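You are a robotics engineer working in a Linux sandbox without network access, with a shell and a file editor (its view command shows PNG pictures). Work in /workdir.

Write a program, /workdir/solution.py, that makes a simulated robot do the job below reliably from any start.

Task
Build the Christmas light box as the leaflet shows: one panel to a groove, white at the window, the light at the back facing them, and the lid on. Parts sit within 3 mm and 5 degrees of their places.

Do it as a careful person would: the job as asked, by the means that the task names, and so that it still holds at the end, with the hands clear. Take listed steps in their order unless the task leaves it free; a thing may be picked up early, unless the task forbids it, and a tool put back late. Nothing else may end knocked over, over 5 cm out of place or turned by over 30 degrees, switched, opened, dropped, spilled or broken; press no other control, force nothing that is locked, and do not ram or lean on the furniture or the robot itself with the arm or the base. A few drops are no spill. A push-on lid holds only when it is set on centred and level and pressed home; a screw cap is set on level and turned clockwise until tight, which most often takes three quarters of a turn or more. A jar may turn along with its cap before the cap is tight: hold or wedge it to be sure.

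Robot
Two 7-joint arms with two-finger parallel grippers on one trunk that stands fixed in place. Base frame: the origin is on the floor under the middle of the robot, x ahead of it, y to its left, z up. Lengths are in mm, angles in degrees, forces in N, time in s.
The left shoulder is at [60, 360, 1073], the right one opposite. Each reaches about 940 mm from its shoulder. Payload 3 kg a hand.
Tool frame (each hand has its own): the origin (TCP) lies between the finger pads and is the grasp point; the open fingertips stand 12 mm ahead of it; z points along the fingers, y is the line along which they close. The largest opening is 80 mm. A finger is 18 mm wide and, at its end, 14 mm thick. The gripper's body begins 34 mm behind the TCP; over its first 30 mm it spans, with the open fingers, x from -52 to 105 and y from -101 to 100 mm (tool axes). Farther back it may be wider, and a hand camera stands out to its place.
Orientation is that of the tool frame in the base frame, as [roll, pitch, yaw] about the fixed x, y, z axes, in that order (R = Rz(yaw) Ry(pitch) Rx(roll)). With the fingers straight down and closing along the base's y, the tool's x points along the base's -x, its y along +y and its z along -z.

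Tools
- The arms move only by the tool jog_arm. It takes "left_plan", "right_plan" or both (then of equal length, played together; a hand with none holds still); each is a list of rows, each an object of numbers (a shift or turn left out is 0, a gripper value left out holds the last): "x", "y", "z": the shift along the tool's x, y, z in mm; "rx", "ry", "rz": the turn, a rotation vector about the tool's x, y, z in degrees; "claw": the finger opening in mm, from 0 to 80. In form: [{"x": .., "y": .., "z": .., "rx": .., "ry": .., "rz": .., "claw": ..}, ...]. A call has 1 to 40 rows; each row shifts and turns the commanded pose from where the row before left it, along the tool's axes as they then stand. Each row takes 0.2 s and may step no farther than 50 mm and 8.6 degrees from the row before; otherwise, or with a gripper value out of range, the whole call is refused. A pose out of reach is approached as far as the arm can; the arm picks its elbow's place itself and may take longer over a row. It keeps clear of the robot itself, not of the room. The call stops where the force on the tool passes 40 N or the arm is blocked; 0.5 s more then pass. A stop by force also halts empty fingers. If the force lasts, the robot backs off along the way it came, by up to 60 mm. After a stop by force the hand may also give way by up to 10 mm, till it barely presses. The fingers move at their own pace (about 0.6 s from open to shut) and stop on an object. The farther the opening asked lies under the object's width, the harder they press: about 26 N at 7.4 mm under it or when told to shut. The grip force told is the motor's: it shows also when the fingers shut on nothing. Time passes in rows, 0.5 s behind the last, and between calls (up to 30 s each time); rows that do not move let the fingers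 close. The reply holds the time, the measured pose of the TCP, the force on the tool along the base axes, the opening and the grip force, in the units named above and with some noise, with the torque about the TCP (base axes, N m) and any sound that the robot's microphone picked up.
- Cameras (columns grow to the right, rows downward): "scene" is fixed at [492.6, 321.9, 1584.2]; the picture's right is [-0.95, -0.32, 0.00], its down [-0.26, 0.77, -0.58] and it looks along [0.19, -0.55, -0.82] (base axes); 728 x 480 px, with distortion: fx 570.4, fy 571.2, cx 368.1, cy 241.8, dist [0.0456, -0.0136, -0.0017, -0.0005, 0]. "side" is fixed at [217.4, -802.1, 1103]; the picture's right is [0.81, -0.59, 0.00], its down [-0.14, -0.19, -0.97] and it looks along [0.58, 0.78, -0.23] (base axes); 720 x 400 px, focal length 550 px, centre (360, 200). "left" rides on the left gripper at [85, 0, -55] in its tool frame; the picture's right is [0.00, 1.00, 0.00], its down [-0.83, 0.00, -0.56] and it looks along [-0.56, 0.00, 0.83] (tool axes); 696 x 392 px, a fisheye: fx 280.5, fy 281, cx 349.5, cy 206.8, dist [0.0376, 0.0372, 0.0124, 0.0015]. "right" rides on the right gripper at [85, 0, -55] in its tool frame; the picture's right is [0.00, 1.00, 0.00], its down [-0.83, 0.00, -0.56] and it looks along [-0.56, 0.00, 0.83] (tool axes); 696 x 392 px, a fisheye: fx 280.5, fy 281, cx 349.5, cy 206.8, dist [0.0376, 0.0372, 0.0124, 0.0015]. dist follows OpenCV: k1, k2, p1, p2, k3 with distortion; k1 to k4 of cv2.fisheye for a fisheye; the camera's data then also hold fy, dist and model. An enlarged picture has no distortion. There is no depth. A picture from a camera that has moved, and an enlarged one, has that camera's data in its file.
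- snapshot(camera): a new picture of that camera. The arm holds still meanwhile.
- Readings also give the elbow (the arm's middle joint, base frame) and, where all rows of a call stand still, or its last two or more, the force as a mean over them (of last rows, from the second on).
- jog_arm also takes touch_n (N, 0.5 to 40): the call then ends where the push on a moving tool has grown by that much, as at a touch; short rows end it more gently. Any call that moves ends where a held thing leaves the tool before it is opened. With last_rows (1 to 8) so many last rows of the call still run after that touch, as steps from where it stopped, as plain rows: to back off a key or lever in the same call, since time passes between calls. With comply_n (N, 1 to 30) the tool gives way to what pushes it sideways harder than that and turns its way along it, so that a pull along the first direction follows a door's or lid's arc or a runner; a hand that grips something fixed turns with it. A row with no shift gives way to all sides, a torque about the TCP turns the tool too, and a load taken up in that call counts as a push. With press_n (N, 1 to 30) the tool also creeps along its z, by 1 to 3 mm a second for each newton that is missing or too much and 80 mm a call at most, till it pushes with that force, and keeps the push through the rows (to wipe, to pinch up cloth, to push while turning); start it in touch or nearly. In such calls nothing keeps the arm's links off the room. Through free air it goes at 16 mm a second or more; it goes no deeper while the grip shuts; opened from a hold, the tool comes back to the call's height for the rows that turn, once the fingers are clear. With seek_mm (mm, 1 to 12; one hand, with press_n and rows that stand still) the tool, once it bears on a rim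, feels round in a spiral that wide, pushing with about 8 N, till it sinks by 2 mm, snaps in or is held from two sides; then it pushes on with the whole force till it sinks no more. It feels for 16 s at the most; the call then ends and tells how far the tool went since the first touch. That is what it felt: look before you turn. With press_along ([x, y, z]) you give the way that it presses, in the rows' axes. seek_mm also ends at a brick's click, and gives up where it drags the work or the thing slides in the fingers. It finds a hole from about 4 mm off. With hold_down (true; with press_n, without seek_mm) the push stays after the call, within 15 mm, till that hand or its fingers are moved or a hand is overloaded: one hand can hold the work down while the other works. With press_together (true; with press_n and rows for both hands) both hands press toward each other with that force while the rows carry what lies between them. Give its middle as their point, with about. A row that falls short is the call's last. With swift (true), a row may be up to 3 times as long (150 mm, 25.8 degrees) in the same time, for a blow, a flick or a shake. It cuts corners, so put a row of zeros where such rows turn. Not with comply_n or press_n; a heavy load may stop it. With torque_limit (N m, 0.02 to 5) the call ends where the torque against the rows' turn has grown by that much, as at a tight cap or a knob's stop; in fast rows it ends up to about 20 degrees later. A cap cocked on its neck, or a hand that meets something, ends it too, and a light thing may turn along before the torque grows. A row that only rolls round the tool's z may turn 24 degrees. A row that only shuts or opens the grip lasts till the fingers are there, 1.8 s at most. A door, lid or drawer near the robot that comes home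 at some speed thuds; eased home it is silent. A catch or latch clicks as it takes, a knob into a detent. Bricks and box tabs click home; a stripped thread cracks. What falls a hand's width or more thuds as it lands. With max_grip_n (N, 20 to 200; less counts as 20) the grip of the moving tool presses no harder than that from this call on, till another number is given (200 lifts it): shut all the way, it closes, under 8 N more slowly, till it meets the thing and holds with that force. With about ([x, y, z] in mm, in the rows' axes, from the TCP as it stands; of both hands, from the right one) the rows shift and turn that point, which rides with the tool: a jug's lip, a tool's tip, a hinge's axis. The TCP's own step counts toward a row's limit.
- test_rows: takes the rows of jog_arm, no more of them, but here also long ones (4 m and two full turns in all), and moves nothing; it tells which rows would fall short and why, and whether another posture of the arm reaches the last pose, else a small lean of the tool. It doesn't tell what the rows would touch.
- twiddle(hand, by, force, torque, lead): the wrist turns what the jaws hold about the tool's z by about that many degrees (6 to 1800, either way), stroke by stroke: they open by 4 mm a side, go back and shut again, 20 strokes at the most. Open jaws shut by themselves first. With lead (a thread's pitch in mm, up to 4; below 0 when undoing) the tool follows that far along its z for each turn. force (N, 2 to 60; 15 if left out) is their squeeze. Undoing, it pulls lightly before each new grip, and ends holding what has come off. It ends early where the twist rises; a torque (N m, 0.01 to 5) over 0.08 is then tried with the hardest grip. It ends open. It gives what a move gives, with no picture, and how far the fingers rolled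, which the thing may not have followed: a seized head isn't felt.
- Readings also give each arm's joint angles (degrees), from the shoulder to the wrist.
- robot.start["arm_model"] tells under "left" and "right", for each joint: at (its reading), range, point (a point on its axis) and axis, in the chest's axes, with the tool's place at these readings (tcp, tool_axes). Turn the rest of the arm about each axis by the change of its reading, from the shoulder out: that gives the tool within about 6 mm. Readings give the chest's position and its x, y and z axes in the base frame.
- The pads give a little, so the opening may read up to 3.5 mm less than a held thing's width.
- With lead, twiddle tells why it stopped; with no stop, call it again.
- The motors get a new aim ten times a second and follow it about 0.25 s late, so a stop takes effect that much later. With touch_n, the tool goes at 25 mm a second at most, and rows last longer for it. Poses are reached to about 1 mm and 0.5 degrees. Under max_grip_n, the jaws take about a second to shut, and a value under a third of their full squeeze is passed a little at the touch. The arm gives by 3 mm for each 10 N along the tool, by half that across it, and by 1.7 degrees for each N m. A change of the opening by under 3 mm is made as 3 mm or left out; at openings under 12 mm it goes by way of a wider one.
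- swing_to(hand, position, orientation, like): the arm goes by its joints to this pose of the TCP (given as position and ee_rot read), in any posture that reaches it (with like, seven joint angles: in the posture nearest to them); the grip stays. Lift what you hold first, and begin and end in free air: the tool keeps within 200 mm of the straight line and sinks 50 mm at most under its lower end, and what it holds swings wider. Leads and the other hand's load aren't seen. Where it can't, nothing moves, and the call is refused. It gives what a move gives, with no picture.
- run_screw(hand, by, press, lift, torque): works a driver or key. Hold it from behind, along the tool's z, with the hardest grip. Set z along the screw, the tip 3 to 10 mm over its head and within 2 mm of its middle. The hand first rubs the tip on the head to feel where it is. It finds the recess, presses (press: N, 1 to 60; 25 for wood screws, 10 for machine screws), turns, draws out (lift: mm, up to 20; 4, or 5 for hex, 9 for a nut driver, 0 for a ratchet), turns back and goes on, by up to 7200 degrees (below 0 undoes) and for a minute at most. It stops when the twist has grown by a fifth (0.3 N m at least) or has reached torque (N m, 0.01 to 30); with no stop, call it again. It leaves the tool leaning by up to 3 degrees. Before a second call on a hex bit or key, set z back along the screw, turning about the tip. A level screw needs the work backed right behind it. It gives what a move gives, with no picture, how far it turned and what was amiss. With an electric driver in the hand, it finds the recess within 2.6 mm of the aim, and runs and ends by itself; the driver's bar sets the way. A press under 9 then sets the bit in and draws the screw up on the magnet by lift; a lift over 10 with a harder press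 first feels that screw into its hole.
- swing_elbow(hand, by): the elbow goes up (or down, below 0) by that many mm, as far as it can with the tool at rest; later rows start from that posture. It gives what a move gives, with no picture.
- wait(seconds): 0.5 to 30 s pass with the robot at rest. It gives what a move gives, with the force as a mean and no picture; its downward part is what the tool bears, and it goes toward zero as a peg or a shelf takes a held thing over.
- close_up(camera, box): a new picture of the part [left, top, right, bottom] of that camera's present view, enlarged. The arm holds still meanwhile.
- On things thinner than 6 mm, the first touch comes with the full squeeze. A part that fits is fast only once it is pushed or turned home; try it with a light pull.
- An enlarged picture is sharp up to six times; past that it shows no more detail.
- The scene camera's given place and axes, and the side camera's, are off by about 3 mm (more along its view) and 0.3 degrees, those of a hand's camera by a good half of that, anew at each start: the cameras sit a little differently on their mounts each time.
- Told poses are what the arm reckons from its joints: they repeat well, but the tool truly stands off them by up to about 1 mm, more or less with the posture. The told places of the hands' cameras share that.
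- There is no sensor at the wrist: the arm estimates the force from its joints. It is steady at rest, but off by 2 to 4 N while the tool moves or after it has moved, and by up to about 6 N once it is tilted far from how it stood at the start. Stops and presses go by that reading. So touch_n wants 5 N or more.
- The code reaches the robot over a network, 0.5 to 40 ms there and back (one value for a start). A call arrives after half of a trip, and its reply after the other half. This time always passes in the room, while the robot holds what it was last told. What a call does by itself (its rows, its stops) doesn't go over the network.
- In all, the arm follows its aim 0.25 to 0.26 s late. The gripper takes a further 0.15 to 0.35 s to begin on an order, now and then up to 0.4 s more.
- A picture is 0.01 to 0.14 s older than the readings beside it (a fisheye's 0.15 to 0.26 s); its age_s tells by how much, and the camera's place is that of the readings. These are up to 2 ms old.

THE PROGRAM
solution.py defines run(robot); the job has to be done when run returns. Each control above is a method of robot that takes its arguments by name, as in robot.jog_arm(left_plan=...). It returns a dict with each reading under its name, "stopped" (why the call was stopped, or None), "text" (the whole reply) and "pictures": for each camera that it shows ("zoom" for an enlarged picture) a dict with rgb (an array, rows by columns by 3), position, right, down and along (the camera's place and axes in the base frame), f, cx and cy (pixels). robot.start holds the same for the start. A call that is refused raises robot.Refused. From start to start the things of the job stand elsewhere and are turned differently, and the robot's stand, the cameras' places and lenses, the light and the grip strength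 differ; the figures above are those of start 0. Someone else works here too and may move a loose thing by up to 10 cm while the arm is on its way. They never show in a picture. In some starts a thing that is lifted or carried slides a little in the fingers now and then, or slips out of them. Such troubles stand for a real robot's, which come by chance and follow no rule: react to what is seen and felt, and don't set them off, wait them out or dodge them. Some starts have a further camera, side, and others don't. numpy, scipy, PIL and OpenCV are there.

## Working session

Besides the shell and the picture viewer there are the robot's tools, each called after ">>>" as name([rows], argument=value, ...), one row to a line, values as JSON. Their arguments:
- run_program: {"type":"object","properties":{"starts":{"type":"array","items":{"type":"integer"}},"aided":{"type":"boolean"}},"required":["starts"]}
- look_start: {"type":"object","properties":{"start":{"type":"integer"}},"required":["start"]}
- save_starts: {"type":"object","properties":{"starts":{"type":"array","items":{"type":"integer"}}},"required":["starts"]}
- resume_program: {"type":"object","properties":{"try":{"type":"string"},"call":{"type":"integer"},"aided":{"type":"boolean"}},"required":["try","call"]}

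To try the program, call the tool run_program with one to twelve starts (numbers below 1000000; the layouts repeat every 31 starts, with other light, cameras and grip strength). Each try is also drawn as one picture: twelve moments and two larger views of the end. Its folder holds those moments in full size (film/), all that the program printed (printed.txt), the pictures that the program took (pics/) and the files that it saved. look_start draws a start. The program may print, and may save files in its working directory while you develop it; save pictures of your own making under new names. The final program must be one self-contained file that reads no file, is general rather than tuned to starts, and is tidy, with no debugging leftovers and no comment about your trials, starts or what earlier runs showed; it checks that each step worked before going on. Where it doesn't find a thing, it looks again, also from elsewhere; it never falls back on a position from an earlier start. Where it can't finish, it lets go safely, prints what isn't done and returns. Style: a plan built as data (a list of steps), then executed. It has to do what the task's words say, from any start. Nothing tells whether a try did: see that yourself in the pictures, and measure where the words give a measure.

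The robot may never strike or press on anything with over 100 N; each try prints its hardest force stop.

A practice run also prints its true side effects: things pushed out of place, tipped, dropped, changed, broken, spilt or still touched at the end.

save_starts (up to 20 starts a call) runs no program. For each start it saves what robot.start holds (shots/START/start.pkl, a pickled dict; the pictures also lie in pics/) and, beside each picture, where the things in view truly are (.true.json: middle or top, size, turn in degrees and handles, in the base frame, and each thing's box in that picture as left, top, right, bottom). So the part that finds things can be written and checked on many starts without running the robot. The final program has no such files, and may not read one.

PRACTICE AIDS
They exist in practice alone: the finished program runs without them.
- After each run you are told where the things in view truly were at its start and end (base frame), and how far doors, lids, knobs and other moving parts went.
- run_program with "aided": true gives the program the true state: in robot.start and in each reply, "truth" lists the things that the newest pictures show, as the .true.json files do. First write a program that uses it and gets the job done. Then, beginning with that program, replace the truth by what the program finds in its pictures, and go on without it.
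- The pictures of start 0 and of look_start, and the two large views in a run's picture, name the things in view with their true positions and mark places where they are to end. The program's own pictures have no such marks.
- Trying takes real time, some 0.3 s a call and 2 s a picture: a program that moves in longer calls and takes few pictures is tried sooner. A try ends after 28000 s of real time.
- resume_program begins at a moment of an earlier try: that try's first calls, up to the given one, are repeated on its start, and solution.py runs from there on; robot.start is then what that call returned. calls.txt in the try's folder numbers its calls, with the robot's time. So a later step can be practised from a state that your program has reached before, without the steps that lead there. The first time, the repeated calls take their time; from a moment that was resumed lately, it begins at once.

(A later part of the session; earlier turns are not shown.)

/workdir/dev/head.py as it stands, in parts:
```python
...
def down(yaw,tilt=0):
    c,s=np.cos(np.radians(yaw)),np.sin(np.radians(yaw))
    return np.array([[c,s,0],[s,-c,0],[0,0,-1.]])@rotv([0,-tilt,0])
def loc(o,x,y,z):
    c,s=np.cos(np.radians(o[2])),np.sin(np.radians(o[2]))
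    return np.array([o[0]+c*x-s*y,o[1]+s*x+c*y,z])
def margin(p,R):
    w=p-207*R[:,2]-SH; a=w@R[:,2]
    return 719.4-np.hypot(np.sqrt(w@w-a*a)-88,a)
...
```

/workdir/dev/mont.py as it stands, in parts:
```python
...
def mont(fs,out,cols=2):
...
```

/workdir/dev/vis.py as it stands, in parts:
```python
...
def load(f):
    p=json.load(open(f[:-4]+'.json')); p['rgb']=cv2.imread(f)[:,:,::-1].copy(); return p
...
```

```bash
cd /workdir; cat dev/e4.py; cat dev/e5.py; cat dev/mont.py; cat dev/kin.py
```

```text
import numpy as np, cv2, json, pickle
from scipy.spatial.transform import Rotation as Rot
np.set_printoptions(precision=2,suppress=True,linewidth=200)
SH=np.array([60,-360,1073.])
def rotv(v): return Rot.from_rotvec(np.asarray(v,float),degrees=True).as_matrix()
def rpy(a): return Rot.from_euler('xyz',a,degrees=True).as_matrix()
def down(yaw,tilt=0):
    c,s=np.cos(np.radians(yaw)),np.sin(np.radians(yaw))
    return np.array([[c,s,0],[s,-c,0],[0,0,-1.]])@rotv([0,-tilt,0])
def loc(o,x,y,z):
    c,s=np.cos(np.radians(o[2])),np.sin(np.radians(o[2]))
    return np.array([o[0]+c*x-s*y,o[1]+s*x+c*y,z])
def margin(p,R):
    w=p-207*R[:,2]-SH; a=w@R[:,2]
    return 719.4-np.hypot(np.sqrt(w@w-a*a)-88,a)
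def unwrap(yaw,p):
    phi=np.degrees(np.arctan2(p[1]-SH[1],p[0]-SH[0]))
    return (yaw-phi-45)%360+45+phi
class Arm:
    def __init__(s,robot,h): s.robot=robot;s.h=h;s.r=robot.start
    @property
    def p(s): return np.array(s.r[s.h+'_position'],float)
    @property
    def R(s): return rpy(s.r[s.h+'_ee_rot'])
    @property
    def w(s): return s.r[s.h+'_width']
    def jog(s,rows,**k):
        for i in range(0,len(rows),40):
            r=s.robot.jog_arm(**{s.h+'_plan':rows[i:i+40]},**k); s.r=r
            if r['stopped']: print('STOP',r['stopped'],s.p,r[s.h+'_contact_force']);break
        extra=[l for l in r['text'].split('\n') if not l.startswith(('left','right','time','chest'))]
        if extra: print('TEXT',extra)
        return r
    def rows(s,way,step,turn):
        p0,R0=s.p,s.R;out=[]
        for p1,R1 in way:
            rv=Rot.from_matrix(R0.T@R1).as_rotvec(degrees=True)
            n=max(1,int(np.ceil(np.linalg.norm(p1-p0)/step)),int(np.ceil(np.linalg.norm(rv)/turn)))
            R=R0
            for i in range(n):
                d=R.T@(p1-p0)/n
                out.append(dict(zip(('x','y','z','rx','ry','rz'),map(float,[*d,*(rv/n)]))));R=R@rotv(rv/n)
            p0,R0=p1,R1
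        return out
    def go(s,way,step=40,turn=8,claw=None,still=0,**k):
        rows=s.rows([(np.array(p,float),R) for p,R in way],step,turn)
        if claw is not None: rows[0]['claw']=claw
        r=s.jog(rows+[dict(x=0)]*still,**k)
        e=s.p-way[-1][0]
        if np.abs(e).max()>2.5: print('ERR',e,way[-1][0],r[s.h+'_joint angles'])
        return r
    def travel(s,p,R,safe,step=40,**k):
        p=np.array(p,float);p0,R0=s.p,s.R
        y0=unwrap(np.degrees(np.arctan2(R0[1,0],R0[0,0])),p0);y1=unwrap(np.degrees(np.arctan2(R[1,0],R[0,0])),p)
        a=np.array([*p0[:2],max(p0[2],safe)]);b=np.array([*p[:2],max(p[2],safe)])
        t0=Rot.from_matrix(down(y0).T@R0).as_rotvec(degrees=True);t1=Rot.from_matrix(down(y1).T@R).as_rotvec(degrees=True)
        n=max(1,int(np.ceil(np.linalg.norm(b-a)/step)),int(np.ceil(np.hypot(y1-y0,np.linalg.norm(t1-t0))/7.5)))
        way=[(a,R0)] if a[2]>p0[2]+1 else []
        way+=[(a+(b-a)*f,down(y0+(y1-y0)*f)@rotv(t0+(t1-t0)*f)) for f in np.arange(1,n+1)/n]
        if b[2]>p[2]: way.append((p,R))
        return s.go(way,step=step+.5,**k)
    def claw(s,w): return s.jog([dict(claw=w)])
ORDER=['white','green','red cottage','gold deer','teal','purple','blue','light panel']
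GROOVE=[-45.2+12*k for k in range(7)]+[43.4]
TILT=10;OFF=25;DEPTH=2
def run(robot):
    A=Arm(robot,'right');L=Arm(robot,'left');T={};LOG=[]
    def note(r,tag):
        for t in r['truth']:
            n=t['name']
            if n=='slotted stand': n+=' L' if t['centre'][1]>-170 else ' R'
            T[n]=t
        LOG.append(dict(tag=tag,truth=r['truth'],r={k:v for k,v in A.r.items() if k not in('pictures','truth','text','arm_model')},pic={k:v for k,v in list(r['pictures'].values())[0].items() if k!='rgb'}))
        json.dump(LOG,open('log.json','w'),default=lambda a:a.tolist())
    def snap(tag,cam='right'): note(robot.snapshot(camera=cam),tag)
    def zoom(tag,box): note(robot.close_up(camera='right',box=box),tag)
    def th(n): return next(t for k,t in T.items() if k.startswith(n))
    def ob(n): t=th(n);return np.array([*t['centre'][:2],t['yaw']])
    def show(n): t=th(n);print('   ',t['name'],t['centre'],t['yaw'],t['tilt'])
    note(robot.start,'start')
    if L.p[1]<450: L.go([([L.p[0],L.p[1],1100],L.R),([430,540,1100],down(180))])
    for p,t in (([640,-380,1080],-18),([640,-170,1080],-18),([620,30,1080],-18),([720,20,1060],0),([750,-170,1060],0),([750,-380,1060],0)):
        A.travel(p,down(180,t),1060,still=1);snap('survey')
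    for k in T:
        if 'light box' in k or 'slotted' in k: show(k)
    def grip_pose(o,z): return loc(o,OFF,0,z),down(o[2],TILT)
    for first,last in (('white','blue'),('red cottage','light panel')):
        o=ob(last);d=0
        while margin(*grip_pose(o-[d,0,0],945))<14: d+=5
        if d:
            print('drag',first,d)
            o=ob(first);R=down(o[2])
            A.travel(loc(o,0,0,900),R,920,claw=24,still=1);snap('drag hover '+first);show(first);o=ob(first)
            A.go([(loc(o,0,0,880),R),(loc(o,0,0,838),R)],step=20);A.claw(0)
            A.go([(loc(o,0,0,838)-[d,0,0],R)],step=8);A.claw(24);A.go([(A.p+[0,0,100],R)],still=1);snap('dragged');show(first);show(last)
    c=ob('light box case')
    def ok(c):
        m=min(margin(loc(c,OFF,g,945),down(c[2],TILT)) for g in(GROOVE[0],GROOVE[7]))
        return m>10 and 100<unwrap(c[2],c)<385
    if not ok(c): print('case not workable',c)
    for k,name in enumerate(ORDER):
        o=ob(name);p,R=grip_pose(o,900)
        A.travel(p,R,920,claw=30,still=1);snap('pick hover '+name)
        o2=ob(name)
        if np.abs(o2-o).max()>4: print('MOVED',name,o,o2);p,R=grip_pose(o2,900);A.go([(p,R)])
        o=o2
        p,R=grip_pose(o,839-DEPTH)
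        A.go([(p,R)],step=20,still=1)
        zoom('pick '+name,[240,40,460,392])
        A.claw(0);w0=A.w
        pg,Rg=A.p,A.R
        A.go([(pg+[0,0,25],Rg)],step=8);A.go([(pg+[0,0,115],Rg)],step=25,still=1)
        zoom('lifted '+name,[240,40,460,392]);show(name)
        top=Rg.T@(loc(o,0,0,839)-pg);Rp=Rg.T@down(o[2])
        def tool(c,x,z,roll):
            Q=down(c[2],roll);R=Q@Rp.T
            corner=loc(c,62+x,GROOVE[k],838+z)
            return corner-Q@[62,0,92]-R@top,R
        c=ob('light box case')
        if not ok(c): print('skip');A.go([(pg,Rg)],step=10);A.claw(30);A.go([(pg+[0,0,100],Rg)]);return
        A.travel(*tool(c,-2,10,3.5),950,step=30,still=1)
        zoom('hover '+name,[200,40,500,392]);c2=ob('light box case');show(name)
        print(name,'t',A.r['time'],'w',w0,A.w,'case',c,c2,'q',A.r['right_joint angles'])
        if A.w<w0-.6: print('LOST');snap('lost','scene');show(name);snap('lost');return
        c=c2
        A.go([tool(c,-2,6,3.5)],still=1)
        zoom('hover2 '+name,[200,40,500,392])
        A.go([tool(c,-2,-3.8,3.5),tool(c,1.5,-3.8,3.5),tool(c,2.2,-9,3.5),tool(c,2.2,-11,0),tool(c,2.2,-16,0)],step=2,turn=1,touch_n=8,still=1)
        zoom('entered '+name,[200,40,500,392]);show(name);show('light box case')
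        p=A.p;r=A.go([([p[0],p[1],853.5],A.R)],step=5,touch_n=8)
        print('  force',r['right_contact_force'],A.p)
        A.claw(16)
        A.go([(A.p+[0,0,70],A.R)],still=1);zoom('placed '+name,[200,40,500,392]);show(name);show('light box case')
    o=ob('red light box lid');c=ob('light box case')
    R=down(180);A.travel(loc(o,0,0,900),R,920,claw=50,still=1);snap('lid hover');o=ob('red light box lid');show('red light box lid')
    A.go([(loc(o,0,0,860),R),(loc(o,0,0,768),R)],step=20,touch_n=10);A.claw(0);pg=A.p;print('lid w',A.w)
    A.go([(pg+[0,0,110],R)],step=20,still=1);snap('lid lifted');show('red light box lid')
    d=(c[2]-o[2]+90)%180-90;R=down(180+d)
    A.travel(loc(c,0,0,875),R,878,still=1);snap('lid over');show('red light box lid');show('light box case')
    A.go([(loc(c,0,0,850),R)],step=3,touch_n=8);print('lid z',A.p,A.r['right_contact_force'])
    A.claw(50);A.go([(A.p+[0,0,110],R)],still=1);snap('lid on');show('red light box lid');show('light box case')
import numpy as np, cv2, json, pickle
from scipy.spatial.transform import Rotation as Rot
np.set_printoptions(precision=2,suppress=True,linewidth=200)
SH=np.array([60,-360,1073.])
def rotv(v): return Rot.from_rotvec(np.asarray(v,float),degrees=True).as_matrix()
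def rpy(a): return Rot.from_euler('xyz',a,degrees=True).as_matrix()
def down(yaw,tilt=0):
    c,s=np.cos(np.radians(yaw)),np.sin(np.radians(yaw))
    return np.array([[c,s,0],[s,-c,0],[0,0,-1.]])@rotv([0,-tilt,0])
def loc(o,x,y,z):
    c,s=np.cos(np.radians(o[2])),np.sin(np.radians(o[2]))
    return np.array([o[0]+c*x-s*y,o[1]+s*x+c*y,z])
def margin(p,R):
    w=p-207*R[:,2]-SH; a=w@R[:,2]
    return 719.4-np.hypot(np.sqrt(w@w-a*a)-88,a)
def unwrap(yaw,p):
    phi=np.degrees(np.arctan2(p[1]-SH[1],p[0]-SH[0]))
    return (yaw-phi-45)%360+45+phi
class Arm:
    def __init__(s,robot,h): s.robot=robot;s.h=h;s.r=robot.start
    @property
    def p(s): return np.array(s.r[s.h+'_position'],float)
    @property
    def R(s): return rpy(s.r[s.h+'_ee_rot'])
    @property
    def w(s): return s.r[s.h+'_width']
    def jog(s,rows,**k):
        for i in range(0,len(rows),40):
            r=s.robot.jog_arm(**{s.h+'_plan':rows[i:i+40]},**k); s.r=r
            if r['stopped']: print('STOP',r['stopped'],s.p,r[s.h+'_contact_force']);break
        extra=[l for l in r['text'].split('\n') if not l.startswith(('left','right','time','chest'))]
        if extra: print('TEXT',extra)
        return r
    def rows(s,way,step,turn):
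        p0,R0=s.p,s.R;out=[]
        for p1,R1 in way:
            rv=Rot.from_matrix(R0.T@R1).as_rotvec(degrees=True)
            n=max(1,int(np.ceil(np.linalg.norm(p1-p0)/step)),int(np.ceil(np.linalg.norm(rv)/turn)))
            R=R0
            for i in range(n):
                d=R.T@(p1-p0)/n
                out.append(dict(zip(('x','y','z','rx','ry','rz'),map(float,[*d,*(rv/n)]))));R=R@rotv(rv/n)
            p0,R0=p1,R1
        return out
    def go(s,way,step=40,turn=8,claw=None,still=0,**k):
        rows=s.rows([(np.array(p,float),R) for p,R in way],step,turn)
        if claw is not None: rows[0]['claw']=claw
        r=s.jog(rows+[dict(x=0)]*still,**k)
        e=s.p-way[-1][0]
        if np.abs(e).max()>2.5: print('ERR',e,way[-1][0],r[s.h+'_joint angles'])
        return r
    def travel(s,p,R,safe,step=40,**k):
        p=np.array(p,float);p0,R0=s.p,s.R
        y0=unwrap(np.degrees(np.arctan2(R0[1,0],R0[0,0])),p0);y1=unwrap(np.degrees(np.arctan2(R[1,0],R[0,0])),p)
        a=np.array([*p0[:2],max(p0[2],safe)]);b=np.array([*p[:2],max(p[2],safe)])
        t0=Rot.from_matrix(down(y0).T@R0).as_rotvec(degrees=True);t1=Rot.from_matrix(down(y1).T@R).as_rotvec(degrees=True)
        n=max(1,int(np.ceil(np.linalg.norm(b-a)/step)),int(np.ceil(np.hypot(y1-y0,np.linalg.norm(t1-t0))/7.5)))
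        way=[(a,R0)] if a[2]>p0[2]+1 else []
        way+=[(a+(b-a)*f,down(y0+(y1-y0)*f)@rotv(t0+(t1-t0)*f)) for f in np.arange(1,n+1)/n]
        if b[2]>p[2]: way.append((p,R))
        return s.go(way,step=step+.5,**k)
    def claw(s,w): return s.jog([dict(claw=w)])
ORDER=['white','green','red cottage','gold deer','teal','purple','blue','light panel']
GROOVE=[-45.2+12*k for k in range(7)]+[43.4]

def run(robot):
    A=Arm(robot,'right');L=Arm(robot,'left')
    if L.p[1]<450: L.go([([L.p[0],L.p[1],1100],L.R),([430,540,1100],down(180))])
    A.travel([640,-170,1080],down(180,-18),1060);A.r['truth']=robot.snapshot(camera='right')['truth']
    T0={t['name']:t for t in A.r['truth']}
    def th(n): return next(t for t in A.r['truth'] if t['name'].startswith(n))
    def ob(n): t=th(n);return np.array([*t['centre'][:2],t['yaw']])
    def rel(n,tag):
        t=th(n);print('  ',tag,A.r['time'],'rel',A.R.T@(np.array(t['centre'])-A.p),'tilt',t['tilt'],'at',t['centre'],'w',A.w,A.r['right_gripper_force'])
    print('case',ob('light box case'),'lid',ob('red light'))
    for k,name in enumerate(ORDER):
        off,tilt,depth=[(0,0,2),(25,10,2),(0,0,9)][k%3]
        o=ob(name);R=down(o[2],tilt)
        if margin(loc(o,off,0,945),R)<5: continue
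        A.travel(loc(o,off,0,880),R,900,claw=30)
        o2=ob(name)
        if np.abs(o2-o).max()>4: print('MOVED',name,o,o2);o=o2;R=down(o[2],tilt);A.go([(loc(o,off,0,880),R)])
        A.go([(loc(o,off,0,839-depth),R)],step=25);A.claw(0);print(name,off,tilt,depth);rel(name,'grip')
        pg,Rg=A.p,A.R
        top=Rg.T@(loc(o,0,0,839)-pg);Rp=Rg.T@down(o[2])
        r=A.go([(pg+[0,0,25],Rg),(pg+[0,0,115],Rg)],step=25);rel(name,'lift')
        c=ob('light box case')
        def tool(c,x,z,roll):
            Q=down(c[2],roll);R=Q@Rp.T
            return loc(c,62+x,GROOVE[k],838+z)-Q@[62,0,92]-R@top,R
        if A.w>.6: A.travel(*tool(c,-2.5,12,4),950,step=30);rel(name,'carry')
        if A.w<.6:
            A.r=robot.wait(seconds=1);rel(name,'LOST');continue
        if np.abs(c-ob('light box case')).max()>3: print('CASE MOVED',c,ob('light box case'))
        c=ob('light box case')
        if margin(*tool(c,0,12,0))<3: print('far');return
        A.go([tool(c,-2.5,-3.8,4),tool(c,1.5,-3.8,4),tool(c,2.2,-11,4),tool(c,2.2,-13,0),tool(c,2.2,-18,0)],step=4,turn=2,touch_n=8);rel(name,'enter')
        if A.r['stopped']: return
        p=A.p;A.go([([p[0],p[1],853.5],A.R)],step=15);rel(name,'down')
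        A.claw(16);A.go([(A.p+[0,0,50],A.R)]);print('   end',th(name)['centre'],th(name)['tilt'])
    print('case',ob('light box case'),'lid',ob('red light'))
import sys,cv2,numpy as np
def mont(fs,out,cols=2):
    ims=[cv2.imread(f) if isinstance(f,str) else f for f in fs]
    H=max(i.shape[0] for i in ims);W=max(i.shape[1] for i in ims)
    rows=(len(ims)+cols-1)//cols
    M=np.zeros((H*rows,W*cols,3),np.uint8)
    for k,i in enumerate(ims):
        r,c=divmod(k,cols);M[r*H:r*H+i.shape[0],c*W:c*W+i.shape[1]]=i
        if isinstance(fs[k],str): cv2.putText(M,fs[k].split('/')[-1][:-4],(c*W+3,r*H+14),0,.45,(0,255,255),1)
    cv2.imwrite(out,M)
if __name__=='__main__': mont(sys.argv[3:],sys.argv[1],int(sys.argv[2]))
import numpy as np, pickle
from scipy.spatial.transform import Rotation as Rot
d=pickle.load(open('/workdir/shots/0/start.pkl','rb'))
def rod(a,t):
    K=np.array([[0,-a[2],a[1]],[a[2],0,-a[0]],[-a[1],a[0],0]]);return np.eye(3)+np.sin(t)*K+(1-np.cos(t))*K@K
def fk(m,q):
    R=np.eye(3);t=np.zeros(3);P=[];A=[]
    for i in range(7):
        a=np.array(m['axis'][i]);a=a/np.linalg.norm(a);p=np.array(m['point'][i])
        P.append(R@p+t);A.append(R@a)
        Ri=rod(a,np.radians(q[i]-m['at'][i]));t=t+R@(p-Ri@p);R=R@Ri
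    return R@np.array(m['tcp'])+t,R@np.array(m['tool_axes']).T,np.array(P),np.array(A)
if __name__=='__main__':
    np.set_printoptions(precision=2,suppress=True)
    for h in('left','right'):
        p,R,P,A=fk(d['arm_model'][h],np.zeros(7));print(h,p,R,P,A,sep='\n')
```

```bash
cd /workdir; ls runs/007_start1/pics | head -30; ls shots/0 shots/0/pics; python3 dev/mont.py w/a.png 2 $(ls runs/007_start1/pics/*.png | grep -v 000_ | head -6); cat shots/0/pics/000_scene.true.json | head -c 3000
```

```text
000_left.json
000_left.png
000_right.json
000_right.png
000_scene.json
000_scene.png
000_side.json
000_side.png
002_right.json
002_right.png
004_right.json
004_right.png
007_right.json
007_right.png
009_right.json
009_right.png
011_right.json
011_right.png
014_right.json
014_right.png
016_right.json
016_right.png
024_right.json
024_right.png
026_right.json
026_right.png
028_zoom.json
028_zoom.png
033_zoom.json
033_zoom.png
shots/0:
pics
start.pkl

shots/0/pics:
000_left.json
000_left.png
000_left.true.json
000_right.json
000_right.png
000_right.true.json
000_scene.json
000_scene.png
000_scene.true.json
000_side.json
000_side.png
000_side.true.json
{"time_s": 0.0, "things": [{"name": "light box case", "centre": [819.0, -153.0, 789.0], "size": [133.0, 112.0, 98.0], "yaw": -130.0, "tilt": 0, "foot_top_z": [740.0, 838.0], "box": [220, 191, 328, 304]}, {"name": "white snowman panel", "centre": [617.0, 61.0, 793.0], "size": [124.0, 2.0, 92.0], "yaw": -100.0, "tilt": 3, "foot_top_z": [747.0, 839.0], "box": [320, 351, 367, 446]}, {"name": "green fir panel", "centre": [714.0, -337.0, 793.0], "size": [124.0, 2.0, 92.0], "yaw": -86.0, "tilt": 3, "foot_top_z": [747.0, 839.0], "box": [359, 141, 380, 220]}, {"name": "red cottage panel", "centre": [582.0, -347.0, 793.0], "size": [124.0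, 2.0, 92.0], "yaw": -86.0, "tilt": 3, "foot_top_z": [747.0, 839.0], "box": [430, 155, 451, 235]}, {"name": "gold deer panel", "centre": [747.0, 38.0, 793.0], "size": [124.0, 2.0, 92.0], "yaw": -100.0, "tilt": 3, "foot_top_z": [747.0, 839.0], "box": [237, 311, 292, 403]}, {"name": "teal forest panel", "centre": [682.0, 49.0, 793.0], "size": [124.0, 2.0, 92.0], "yaw": -100.0, "tilt": 3, "foot_top_z": [747.0, 839.0], "box": [277, 330, 327, 424]}, {"name": "purple mountain panel", "centre": [648.0, -342.0, 793.0], "size": [124.0, 2.0, 92.0], "yaw": -86.0, "tilt": 3, "foot_top_z": [747.0, 839.0], "box": [394, 148, 415, 228]}, {"name": "blue sky panel", "centre": [812.0, 27.0, 793.0], "size": [124.0, 2.0, 92.0], "yaw": -100.0, "tilt": 3, "foot_top_z": [747.0, 839.0], "box": [198, 292, 258, 382]}, {"name": "light panel", "centre": [782.0, -333.0, 793.0], "size": [124.0, 10.0, 92.0], "yaw": -86.0, "tilt": 0, "foot_top_z": [747.0, 839.0], "box": [320, 134, 347, 214]}, {"name": "red light box lid", "centre": [631.0, -170.0, 757.0], "size": [141.0, 120.0, 34.0], "yaw": -85.0, "tilt": 0, "foot_top_z": [740.0, 774.0], "box": [339, 241, 427, 328]}, {"name": "tiny present", "centre": [610.0, 230.0, 754.0], "size": [20.0, 20.0, 28.0], "yaw": -90.0, "tilt": 0, "foot_top_z": [740.0, 768.0]}, {"name": "model lamp post", "centre": [675.0, 230.0, 775.0], "size": [18.0, 18.0, 70.0], "yaw": -90.0, "tilt": 0, "foot_top_z": [740.0, 810.0]}, {"name": "slotted stand", "centre": [683.0, -340.0, 750.0], "size": [142.0, 240.0, 20.0], "yaw": -86.0, "tilt": 0, "foot_top_z": [740.0, 760.0], "box": [313, 161, 451, 246]}, {"name": "slotted stand", "centre": [717.0, 43.0, 750.0], "size": [142.0, 240.0, 20.0], "yaw": -100.0, "tilt": 0, "foot_top_z": [740.0, 760.0], "box": [194, 310, 378, 462]}, {"name": "battery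 tea light", "centre": [610.0, 300.0, 760.0], "size": [37.0, 37.0, 40.0], "yaw": -90.0, "tilt": 0, "foot_top_z": [740.0, 780.0]}, {"name": "gold tree", "centre": [745.0, 230.0, 777.0], "size": [30.0, 30.0, 74.0], "yaw": -90.0, "tilt": 0, "foot_top_z": [740.0, 814.0]}]}
```

View /workdir/w/a.png

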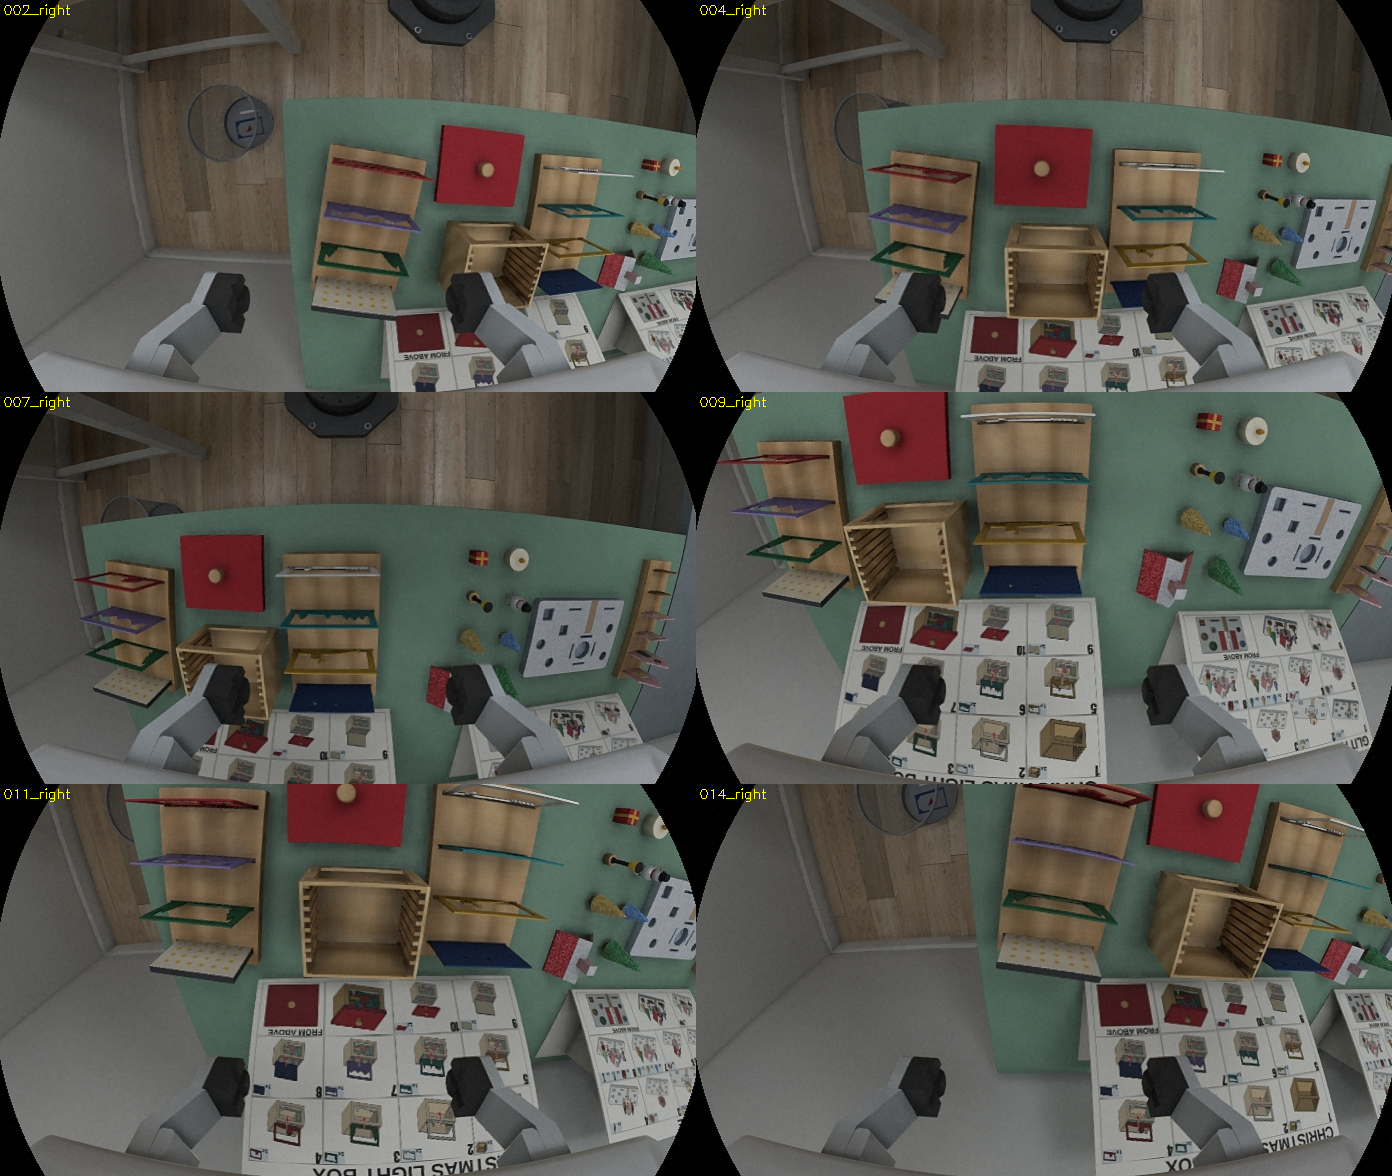

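```bash
cd /workdir; python3 - <<'E'
import json,glob
L=json.load(open('runs/007_start1/log.json'))
fs=[f for f in sorted(glob.glob('runs/007_start1/pics/*.png')) if '000_' not in f]
for f,l in zip(fs,L[1:]): print(f.split('/')[-1],l['tag'],l['r']['right_position'],l['r']['right_ee_rot'])
E
python3 dev/mont.py w/a.png 3 runs/007_start1/pics/0{26_right,28_zoom,33_zoom}.png $(ls runs/007_start1/pics/*.png | grep -v 000_ | sed -n 12,14p)
```

```text
002_right.png survey [640.2, -380.2, 1079.3] [-179.8, -18.0, 179.9]
004_right.png survey [639.5, -170.0, 1081.2] [179.9, -18.1, 180.0]
007_right.png survey [619.8, 30.1, 1080.1] [179.9, -18.1, 180.0]
009_right.png survey [720.2, 19.5, 1060.5] [179.9, 0.1, -179.6]
011_right.png survey [748.9, -170.0, 1060.4] [180.0, 0.1, 180.0]
014_right.png survey [749.5, -380.3, 1060.1] [180.0, 0.1, 180.0]
016_right.png drag hover white [627.6, 4.8, 899.9] [-180.0, -0.1, -90.3]
024_right.png dragged [590.6, 4.1, 938.5] [179.8, 0.1, -89.9]
026_right.png pick hover white [592.3, -20.2, 899.2] [-179.9, 9.7, -90.2]
028_zoom.png pick white [592.0, -19.6, 837.3] [179.9, 10.1, -90.2]
033_zoom.png lifted white [591.8, -20.5, 952.0] [179.9, 10.1, -90.3]
035_zoom.png hover white [737.4, -181.3, 941.1] [-179.7, 13.7, -91.8]
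038_zoom.png hover2 white [737.4, -181.3, 935.7] [179.4, 13.5, -92.5]
040_zoom.png entered white [736.2, -179.8, 912.7] [-179.9, 10.3, -92.0]
045_zoom.png placed white [737.1, -180.1, 923.6] [-179.9, 10.2, -92.0]
047_right.png pick hover green [758.5, -386.3, 899.5] [180.0, 10.2, -99.8]
050_zoom.png pick green [758.8, -387.3, 836.7] [-179.8, 9.9, -100.2]
054_zoom.png lifted green [759.3, -386.0, 952.5] [-179.8, 9.9, -100.2]
057_zoom.png hover green [748.2, -184.9, 939.6] [-179.8, 13.4, -92.1]
059_zoom.png hover2 green [748.6, -183.6, 936.6] [-179.8, 13.4, -92.1]
062_zoom.png entered green [748.4, -182.7, 911.8] [-179.3, 9.8, -92.1]
067_zoom.png placed green [748.1, -182.4, 923.8] [-179.2, 9.8, -92.1]
069_right.png pick hover red cottage [627.6, -364.0, 899.0] [179.9, 10.1, -99.9]
071_zoom.png pick red cottage [628.4, -363.5, 837.4] [179.9, 10.1, -99.9]
076_zoom.png lifted red cottage [628.4, -363.2, 952.7] [179.9, 10.1, -99.9]
078_zoom.png hover red cottage [760.8, -185.2, 940.7] [-179.7, 13.5, -92.0]
081_zoom.png hover2 red cottage [761.2, -186.2, 936.3] [-179.7, 13.5, -92.0]
083_zoom.png entered red cottage [760.4, -184.0, 912.3] [179.7, 10.0, -91.8]
088_zoom.png placed red cottage [759.4, -184.4, 924.8] [179.7, 10.0, -91.8]
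090_right.png pick hover gold deer [721.2, -19.5, 900.3] [179.8, 10.2, -89.8]
093_zoom.png pick gold deer [721.0, -20.0, 836.5] [-179.9, 10.1, -90.1]
097_zoom.png lifted gold deer [720.4, -20.2, 951.3] [-179.9, 10.1, -90.1]
100_zoom.png hover gold deer [772.9, -187.6, 940.5] [-179.8, 13.6, -91.2]
102_zoom.png hover2 gold deer [773.0, -187.4, 935.7] [-179.8, 13.5, -91.1]
105_zoom.png entered gold deer [772.0, -186.6, 911.1] [-179.2, 10.3, -90.8]
110_zoom.png placed gold deer [771.6, -186.6, 924.3] [-179.4, 10.1, -90.9]
112_right.png pick hover teal [654.7, -19.9, 899.9] [179.9, 10.0, -90.3]
114_zoom.png pick teal [654.3, -19.9, 836.7] [179.9, 10.0, -89.8]
119_zoom.png lifted teal [654.6, -20.9, 952.0] [-179.8, 10.1, -89.9]
121_zoom.png hover teal [784.8, -189.2, 940.1] [-179.7, 13.6, -90.9]
123_zoom.png hover2 teal [785.2, -189.7, 935.8] [179.9, 13.3, -91.0]
126_zoom.png entered teal [784.7, -187.5, 911.6] [-179.7, 9.7, -90.9]
130_zoom.png placed teal [784.7, -187.5, 923.9] [180.0, 10.1, -91.0]
133_right.png pick hover purple [693.0, -374.9, 899.6] [-179.6, 10.0, -99.7]
135_zoom.png pick purple [692.7, -374.4, 837.5] [179.6, 10.0, -99.9]
139_zoom.png lifted purple [692.6, -374.5, 952.7] [179.8, 10.0, -100.3]
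142_zoom.png hover purple [796.0, -189.1, 940.4] [179.9, 13.3, -90.9]
144_zoom.png hover2 purple [797.0, -191.2, 936.3] [180.0, 13.3, -91.0]
146_zoom.png entered purple [796.4, -189.1, 912.2] [-180.0, 10.4, -91.2]
151_zoom.png placed purple [795.9, -188.8, 924.4] [179.9, 10.5, -91.2]
153_right.png pick hover blue [783.6, -20.7, 898.7] [-180.0, 10.0, -90.2]
155_zoom.png pick blue [783.1, -19.5, 837.4] [-180.0, 10.0, -90.2]
160_zoom.png lifted blue [782.8, -19.3, 952.2] [-180.0, 10.0, -90.2]
162_zoom.png hover blue [809.7, -193.9, 942.1] [179.9, 13.1, -90.9]
164_zoom.png hover2 blue [808.2, -193.2, 935.9] [-179.9, 13.8, -91.4]
167_zoom.png entered blue [808.4, -192.1, 913.1] [-179.9, 9.9, -91.2]
171_zoom.png placed blue [808.3, -192.6, 923.6] [180.0, 9.9, -91.2]
173_right.png pick hover light panel [824.7, -397.4, 899.6] [-180.0, 9.9, -99.7]
176_zoom.png pick light panel [825.1, -398.1, 837.1] [180.0, 9.9, -100.2]
180_zoom.png lifted light panel [825.2, -398.6, 951.8] [180.0, 9.9, -100.2]
182_zoom.png hover light panel [825.3, -196.6, 941.2] [-180.0, 13.4, -91.3]
184_zoom.png hover2 light panel [825.6, -196.3, 936.4] [-180.0, 13.4, -91.3]
187_zoom.png entered light panel [825.8, -200.0, 929.8] [-180.0, 13.3, -90.8]
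191_zoom.png placed light panel [824.9, -200.6, 998.8] [180.0, 13.5, -90.8]
193_right.png lid hover [635.2, -172.8, 900.8] [179.7, 0.0, 180.0]
198_right.png lid lifted [634.3, -173.5, 877.6] [-179.9, 0.1, -180.0]
200_right.png lid over [781.6, -167.1, 875.7] [179.7, 0.1, -178.1]
204_right.png lid on [782.0, -167.8, 982.1] [-180.0, 0.1, -178.0]
```

View /workdir/w/a.png

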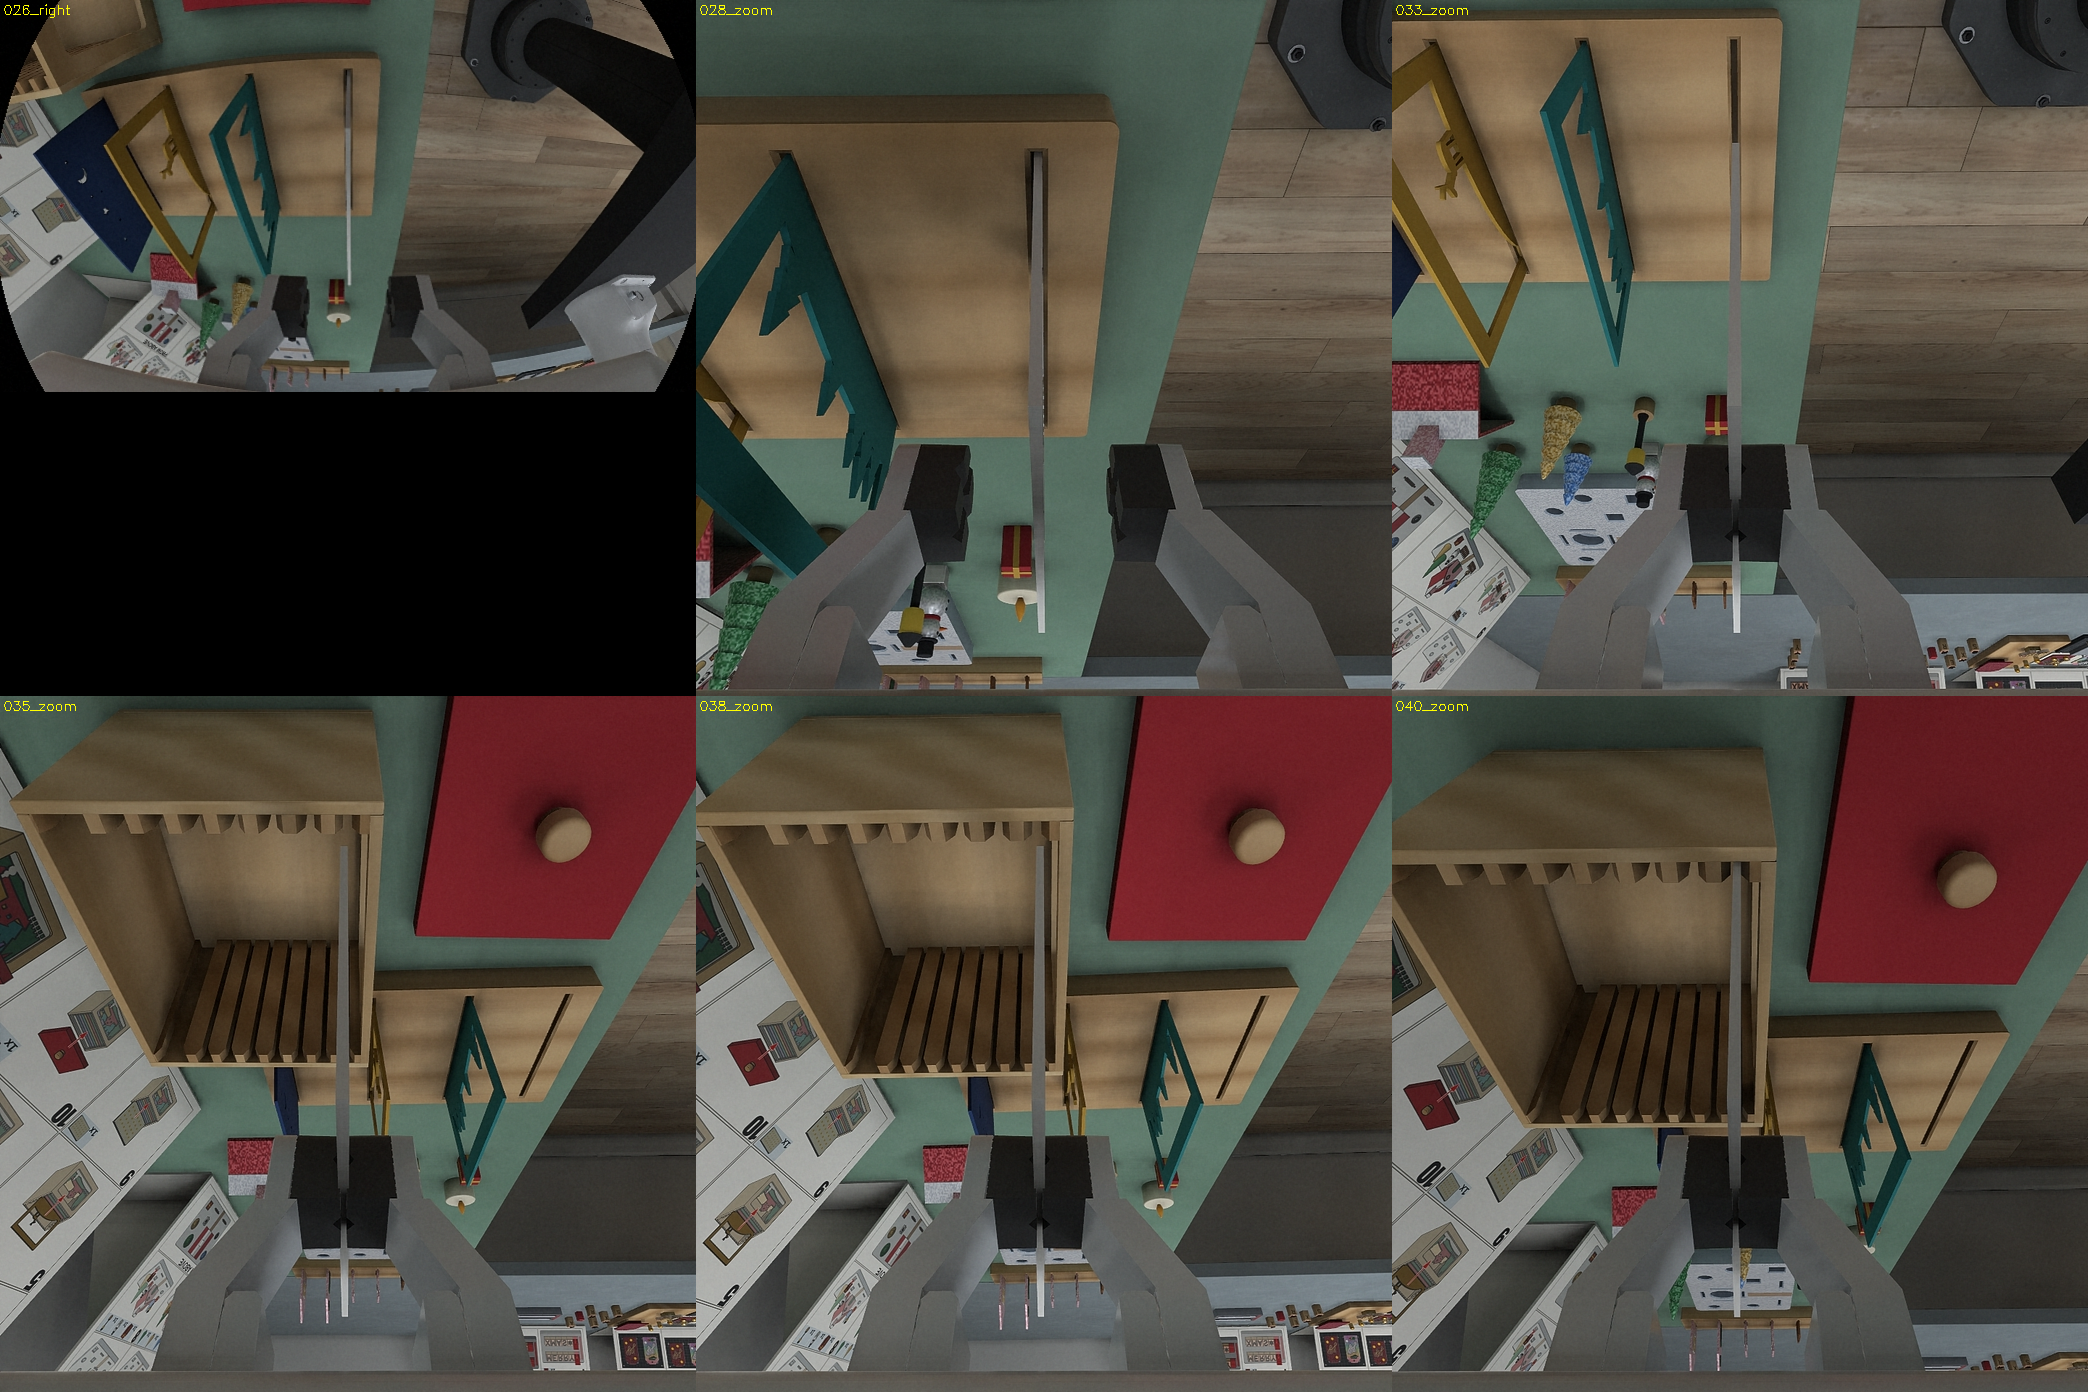

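```bash
cd /workdir; cat > dev/lay.py <<'E'
import json,glob,numpy as np
def layout(n):
    T={}
    for f in glob.glob(f'/workdir/shots/{n}/pics/*.true.json'):
        for t in json.load(open(f))['things']:
            k=t['name']
            if k=='slotted stand':
                if t['centre'][1]>250: continue
                k+=' L' if t['centre'][1]>-170 else ' R'
            T[k]=t
    return T
def ob(T,n):
    t=next((t for k,t in T.items() if k.startswith(n)),None)
    return None if t is None else np.array([*t['centre'][:2],t['yaw']])
E
python3 - <<'E'
import sys;sys.path.insert(0,'dev')
from lay import *
from head import *
import pickle
from mont import mont
ims=[]
for n in range(22):
    T=layout(n)
    c,l,a,b=[ob(T,k) for k in('light box case','red light','slotted stand L','slotted stand R')]
    lf=[t for k,t in T.items() if 'leaflet' in k or 'instr' in k]
    bl,li=ob(T,'blue sky'),ob(T,'light panel')
    def m(o,off,t,z=830): return None if o is None else int(margin(loc(o,off,0,z),down(o[2],t)))
    d=pickle.load(open(f'shots/{n}/start.pkl','rb'))
    print(n,'case',c,'lid',l,'L',a,'R',b,'blue',m(bl,0,0),m(bl,0,15),'light',m(li,0,0),m(li,0,15),[t['centre'] for t in lf][:1],np.round(d['pictures']['scene']['position']), d['chest position'])
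    im=np.full((330,270,3),255,np.uint8)
    def box(o,w,h,col):
        if o is None: return
        P=np.array([loc(o,sx*w/2,sy*h/2,0)[:2] for sx,sy in((1,1),(1,-1),(-1,-1),(-1,1))])
        Q=np.stack([(P[:,0]-500)/2,(150-P[:,1])/2],1).astype(np.int32);cv2.polylines(im,[Q],True,col,1);return Q
    Q=box(c,133,112,(0,0,0));cv2.line(im,tuple(Q[1]),tuple(Q[2]),(255,0,0),3);box(l,141,120,(0,0,255));box(a,142,240,(0,120,200));box(b,142,240,(0,120,200))
    for t in lf: box(np.array([*t['centre'][:2],t['yaw']]),*t['size'][:2],(120,120,120))
    cv2.circle(im,((60-500)//2,(150+360)//2),807//2,(0,200,0));cv2.putText(im,str(n),(3,14),0,.5,(0,0,0));ims.append(im)
mont(ims,'w/a.png',6)
E
```

```text
0 case [ 819. -153. -130.] lid [ 631. -170.  -85.] L [ 717.   43. -100.] R [ 683. -340.  -86.] blue -39 -10 light 83 79 [] [ 493.  322. 1584.] [-0.0, -0.1, 1073.0]
1 case [ 783. -155.  -92.] lid [ 635. -173.  -93.] L None R [ 733. -357. -100.] blue -38 -18 light 35 41 [] [ 269.  495. 1745.] [-0.0, 0.1, 1072.8]
2 case [ 808. -201. -148.] lid [ 634. -207.  -94.] L [740.  19. -96.] R None blue -53 -28 light 13 8 [] [1021.  375. 1440.] [0.2, 0.1, 1073.0]
3 case [ 800. -165.  -90.] lid [ 640. -177.   18.] L [690.   5. -96.] R None blue 0 24 light 44 44 [] [  628. -1082.  1632.] [-0.0, -0.0, 1072.9]
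4 case [ 796. -161.  -94.] lid [ 640. -165.  -90.] L None R [ 771. -327.  -92.] blue -58 -50 light -4 -2 [] [ 267.  580. 1702.] [0.1, -0.1, 1073.0]
5 case [ 799. -141.   85.] lid [ 633. -123.  -90.] L None R [ 680. -308.  -86.] blue -84 -64 light 84 83 [] [ 558. -730. 1489.] [0.1, 0.1, 1072.9]
6 case [ 801. -151.   46.] lid [ 619. -167.   73.] L None R [ 727. -365.  -97.] blue -35 -3 light 40 43 [] [ 792.  860. 1552.] [0.1, 0.1, 1073.0]
7 case [ 783. -196.  -90.] lid [ 628. -182. -174.] L [ 766.   42. -105.] R [ 705. -372.  -97.] blue -76 -45 light 62 65 [] [ 469. -662. 1513.] [-0.1, 0.1, 1072.8]
8 case [ 812. -147.  -78.] lid [ 633. -115.   12.] L None R [ 725. -328.  -97.] blue -105 -87 light 43 48 [] [ 580.  396. 1524.] [0.2, 0.1, 1073.1]
9 case [ 795. -169.  -89.] lid [ 634. -173.  -93.] L [676.  -2. -93.] R None blue 11 34 light 77 85 [] [ 563.  406. 1431.] [0.1, 0.0, 1073.0]
10 case [ 795. -157.  -84.] lid [ 638. -179.  -97.] L [683.  23. -90.] R [ 679. -368.  -94.] blue -8 13 light 89 89 [] [ 555. -799. 1428.] [0.0, -0.0, 1073.0]
11 case [ 856. -229.   91.] lid [ 682. -244.  -77.] L [751.   5. -98.] R [ 733. -421.  -94.] blue -54 -28 light 31 28 [] [ 435. -595. 1574.] [0.1, -0.0, 1073.0]
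12 case [ 799. -182. -115.] lid [ 617. -183.   11.] L None R [ 753. -357.  -91.] blue -27 -6 light 14 13 [] [ 530.  549. 1335.] [0.0, 0.2, 1073.0]
13 case [ 812. -146.  -97.] lid [ 633. -153.  107.] L [ 734.   50. -104.] R [ 753. -349.  -85.] blue -52 -21 light 15 9 [] [ 515.  293. 1586.] [0.1, 0.1, 1073.0]
14 case [ 781. -190.   78.] lid [ 605. -182.  -95.] L [707.  25. -95.] R None blue -25 0 light 32 27 [] [ 499.  356. 1539.] [-0.1, 0.1, 1073.1]
15 case [ 814. -151.  -49.] lid [ 636. -130.  -86.] L [689.  54. -97.] R None blue -22 5 light 53 51 [] [ 449. -573. 1565.] [-0.1, -0.1, 1073.0]
16 case [ 840. -178.  -90.] lid [ 689. -156.  -73.] L None R [ 707. -368.  -97.] blue -76 -57 light 61 63 [] [ 298.  589. 1700.] [-0.1, -0.1, 1073.1]
17 case [ 784. -163.  -92.] lid [ 640. -165.  -90.] L [719.   2. -85.] R None blue -34 -17 light 41 42 [] [ 541. -610. 1538.] [0.1, -0.1, 1073.0]
18 case [ 790. -141. -105.] lid [ 617. -150.  -85.] L None R [ 680. -352.  -84.] blue -72 -50 light 87 80 [] [ 490. -848. 1341.] [-0.1, 0.2, 1072.9]
19 case [ 795. -160.  -29.] lid [ 611. -164.  -81.] L None R [ 763. -354.  -79.] blue -15 17 light 6 -4 [] [   9.  646. 1432.] [-0.0, -0.2, 1073.0]
20 case [ 797. -145.  -82.] lid [ 634. -145.  -87.] L None R None blue -38 -5 light 47 50 [] [ 268.  558. 1745.] [0.0, 0.1, 1073.0]
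21 case [ 790. -167. -176.] lid [ 641. -181.  -92.] L None R [ 710. -366.  -79.] blue -88 -76 light 58 46 [] [ 267.  555. 1728.] [-0.1, -0.1, 1072.7]
```

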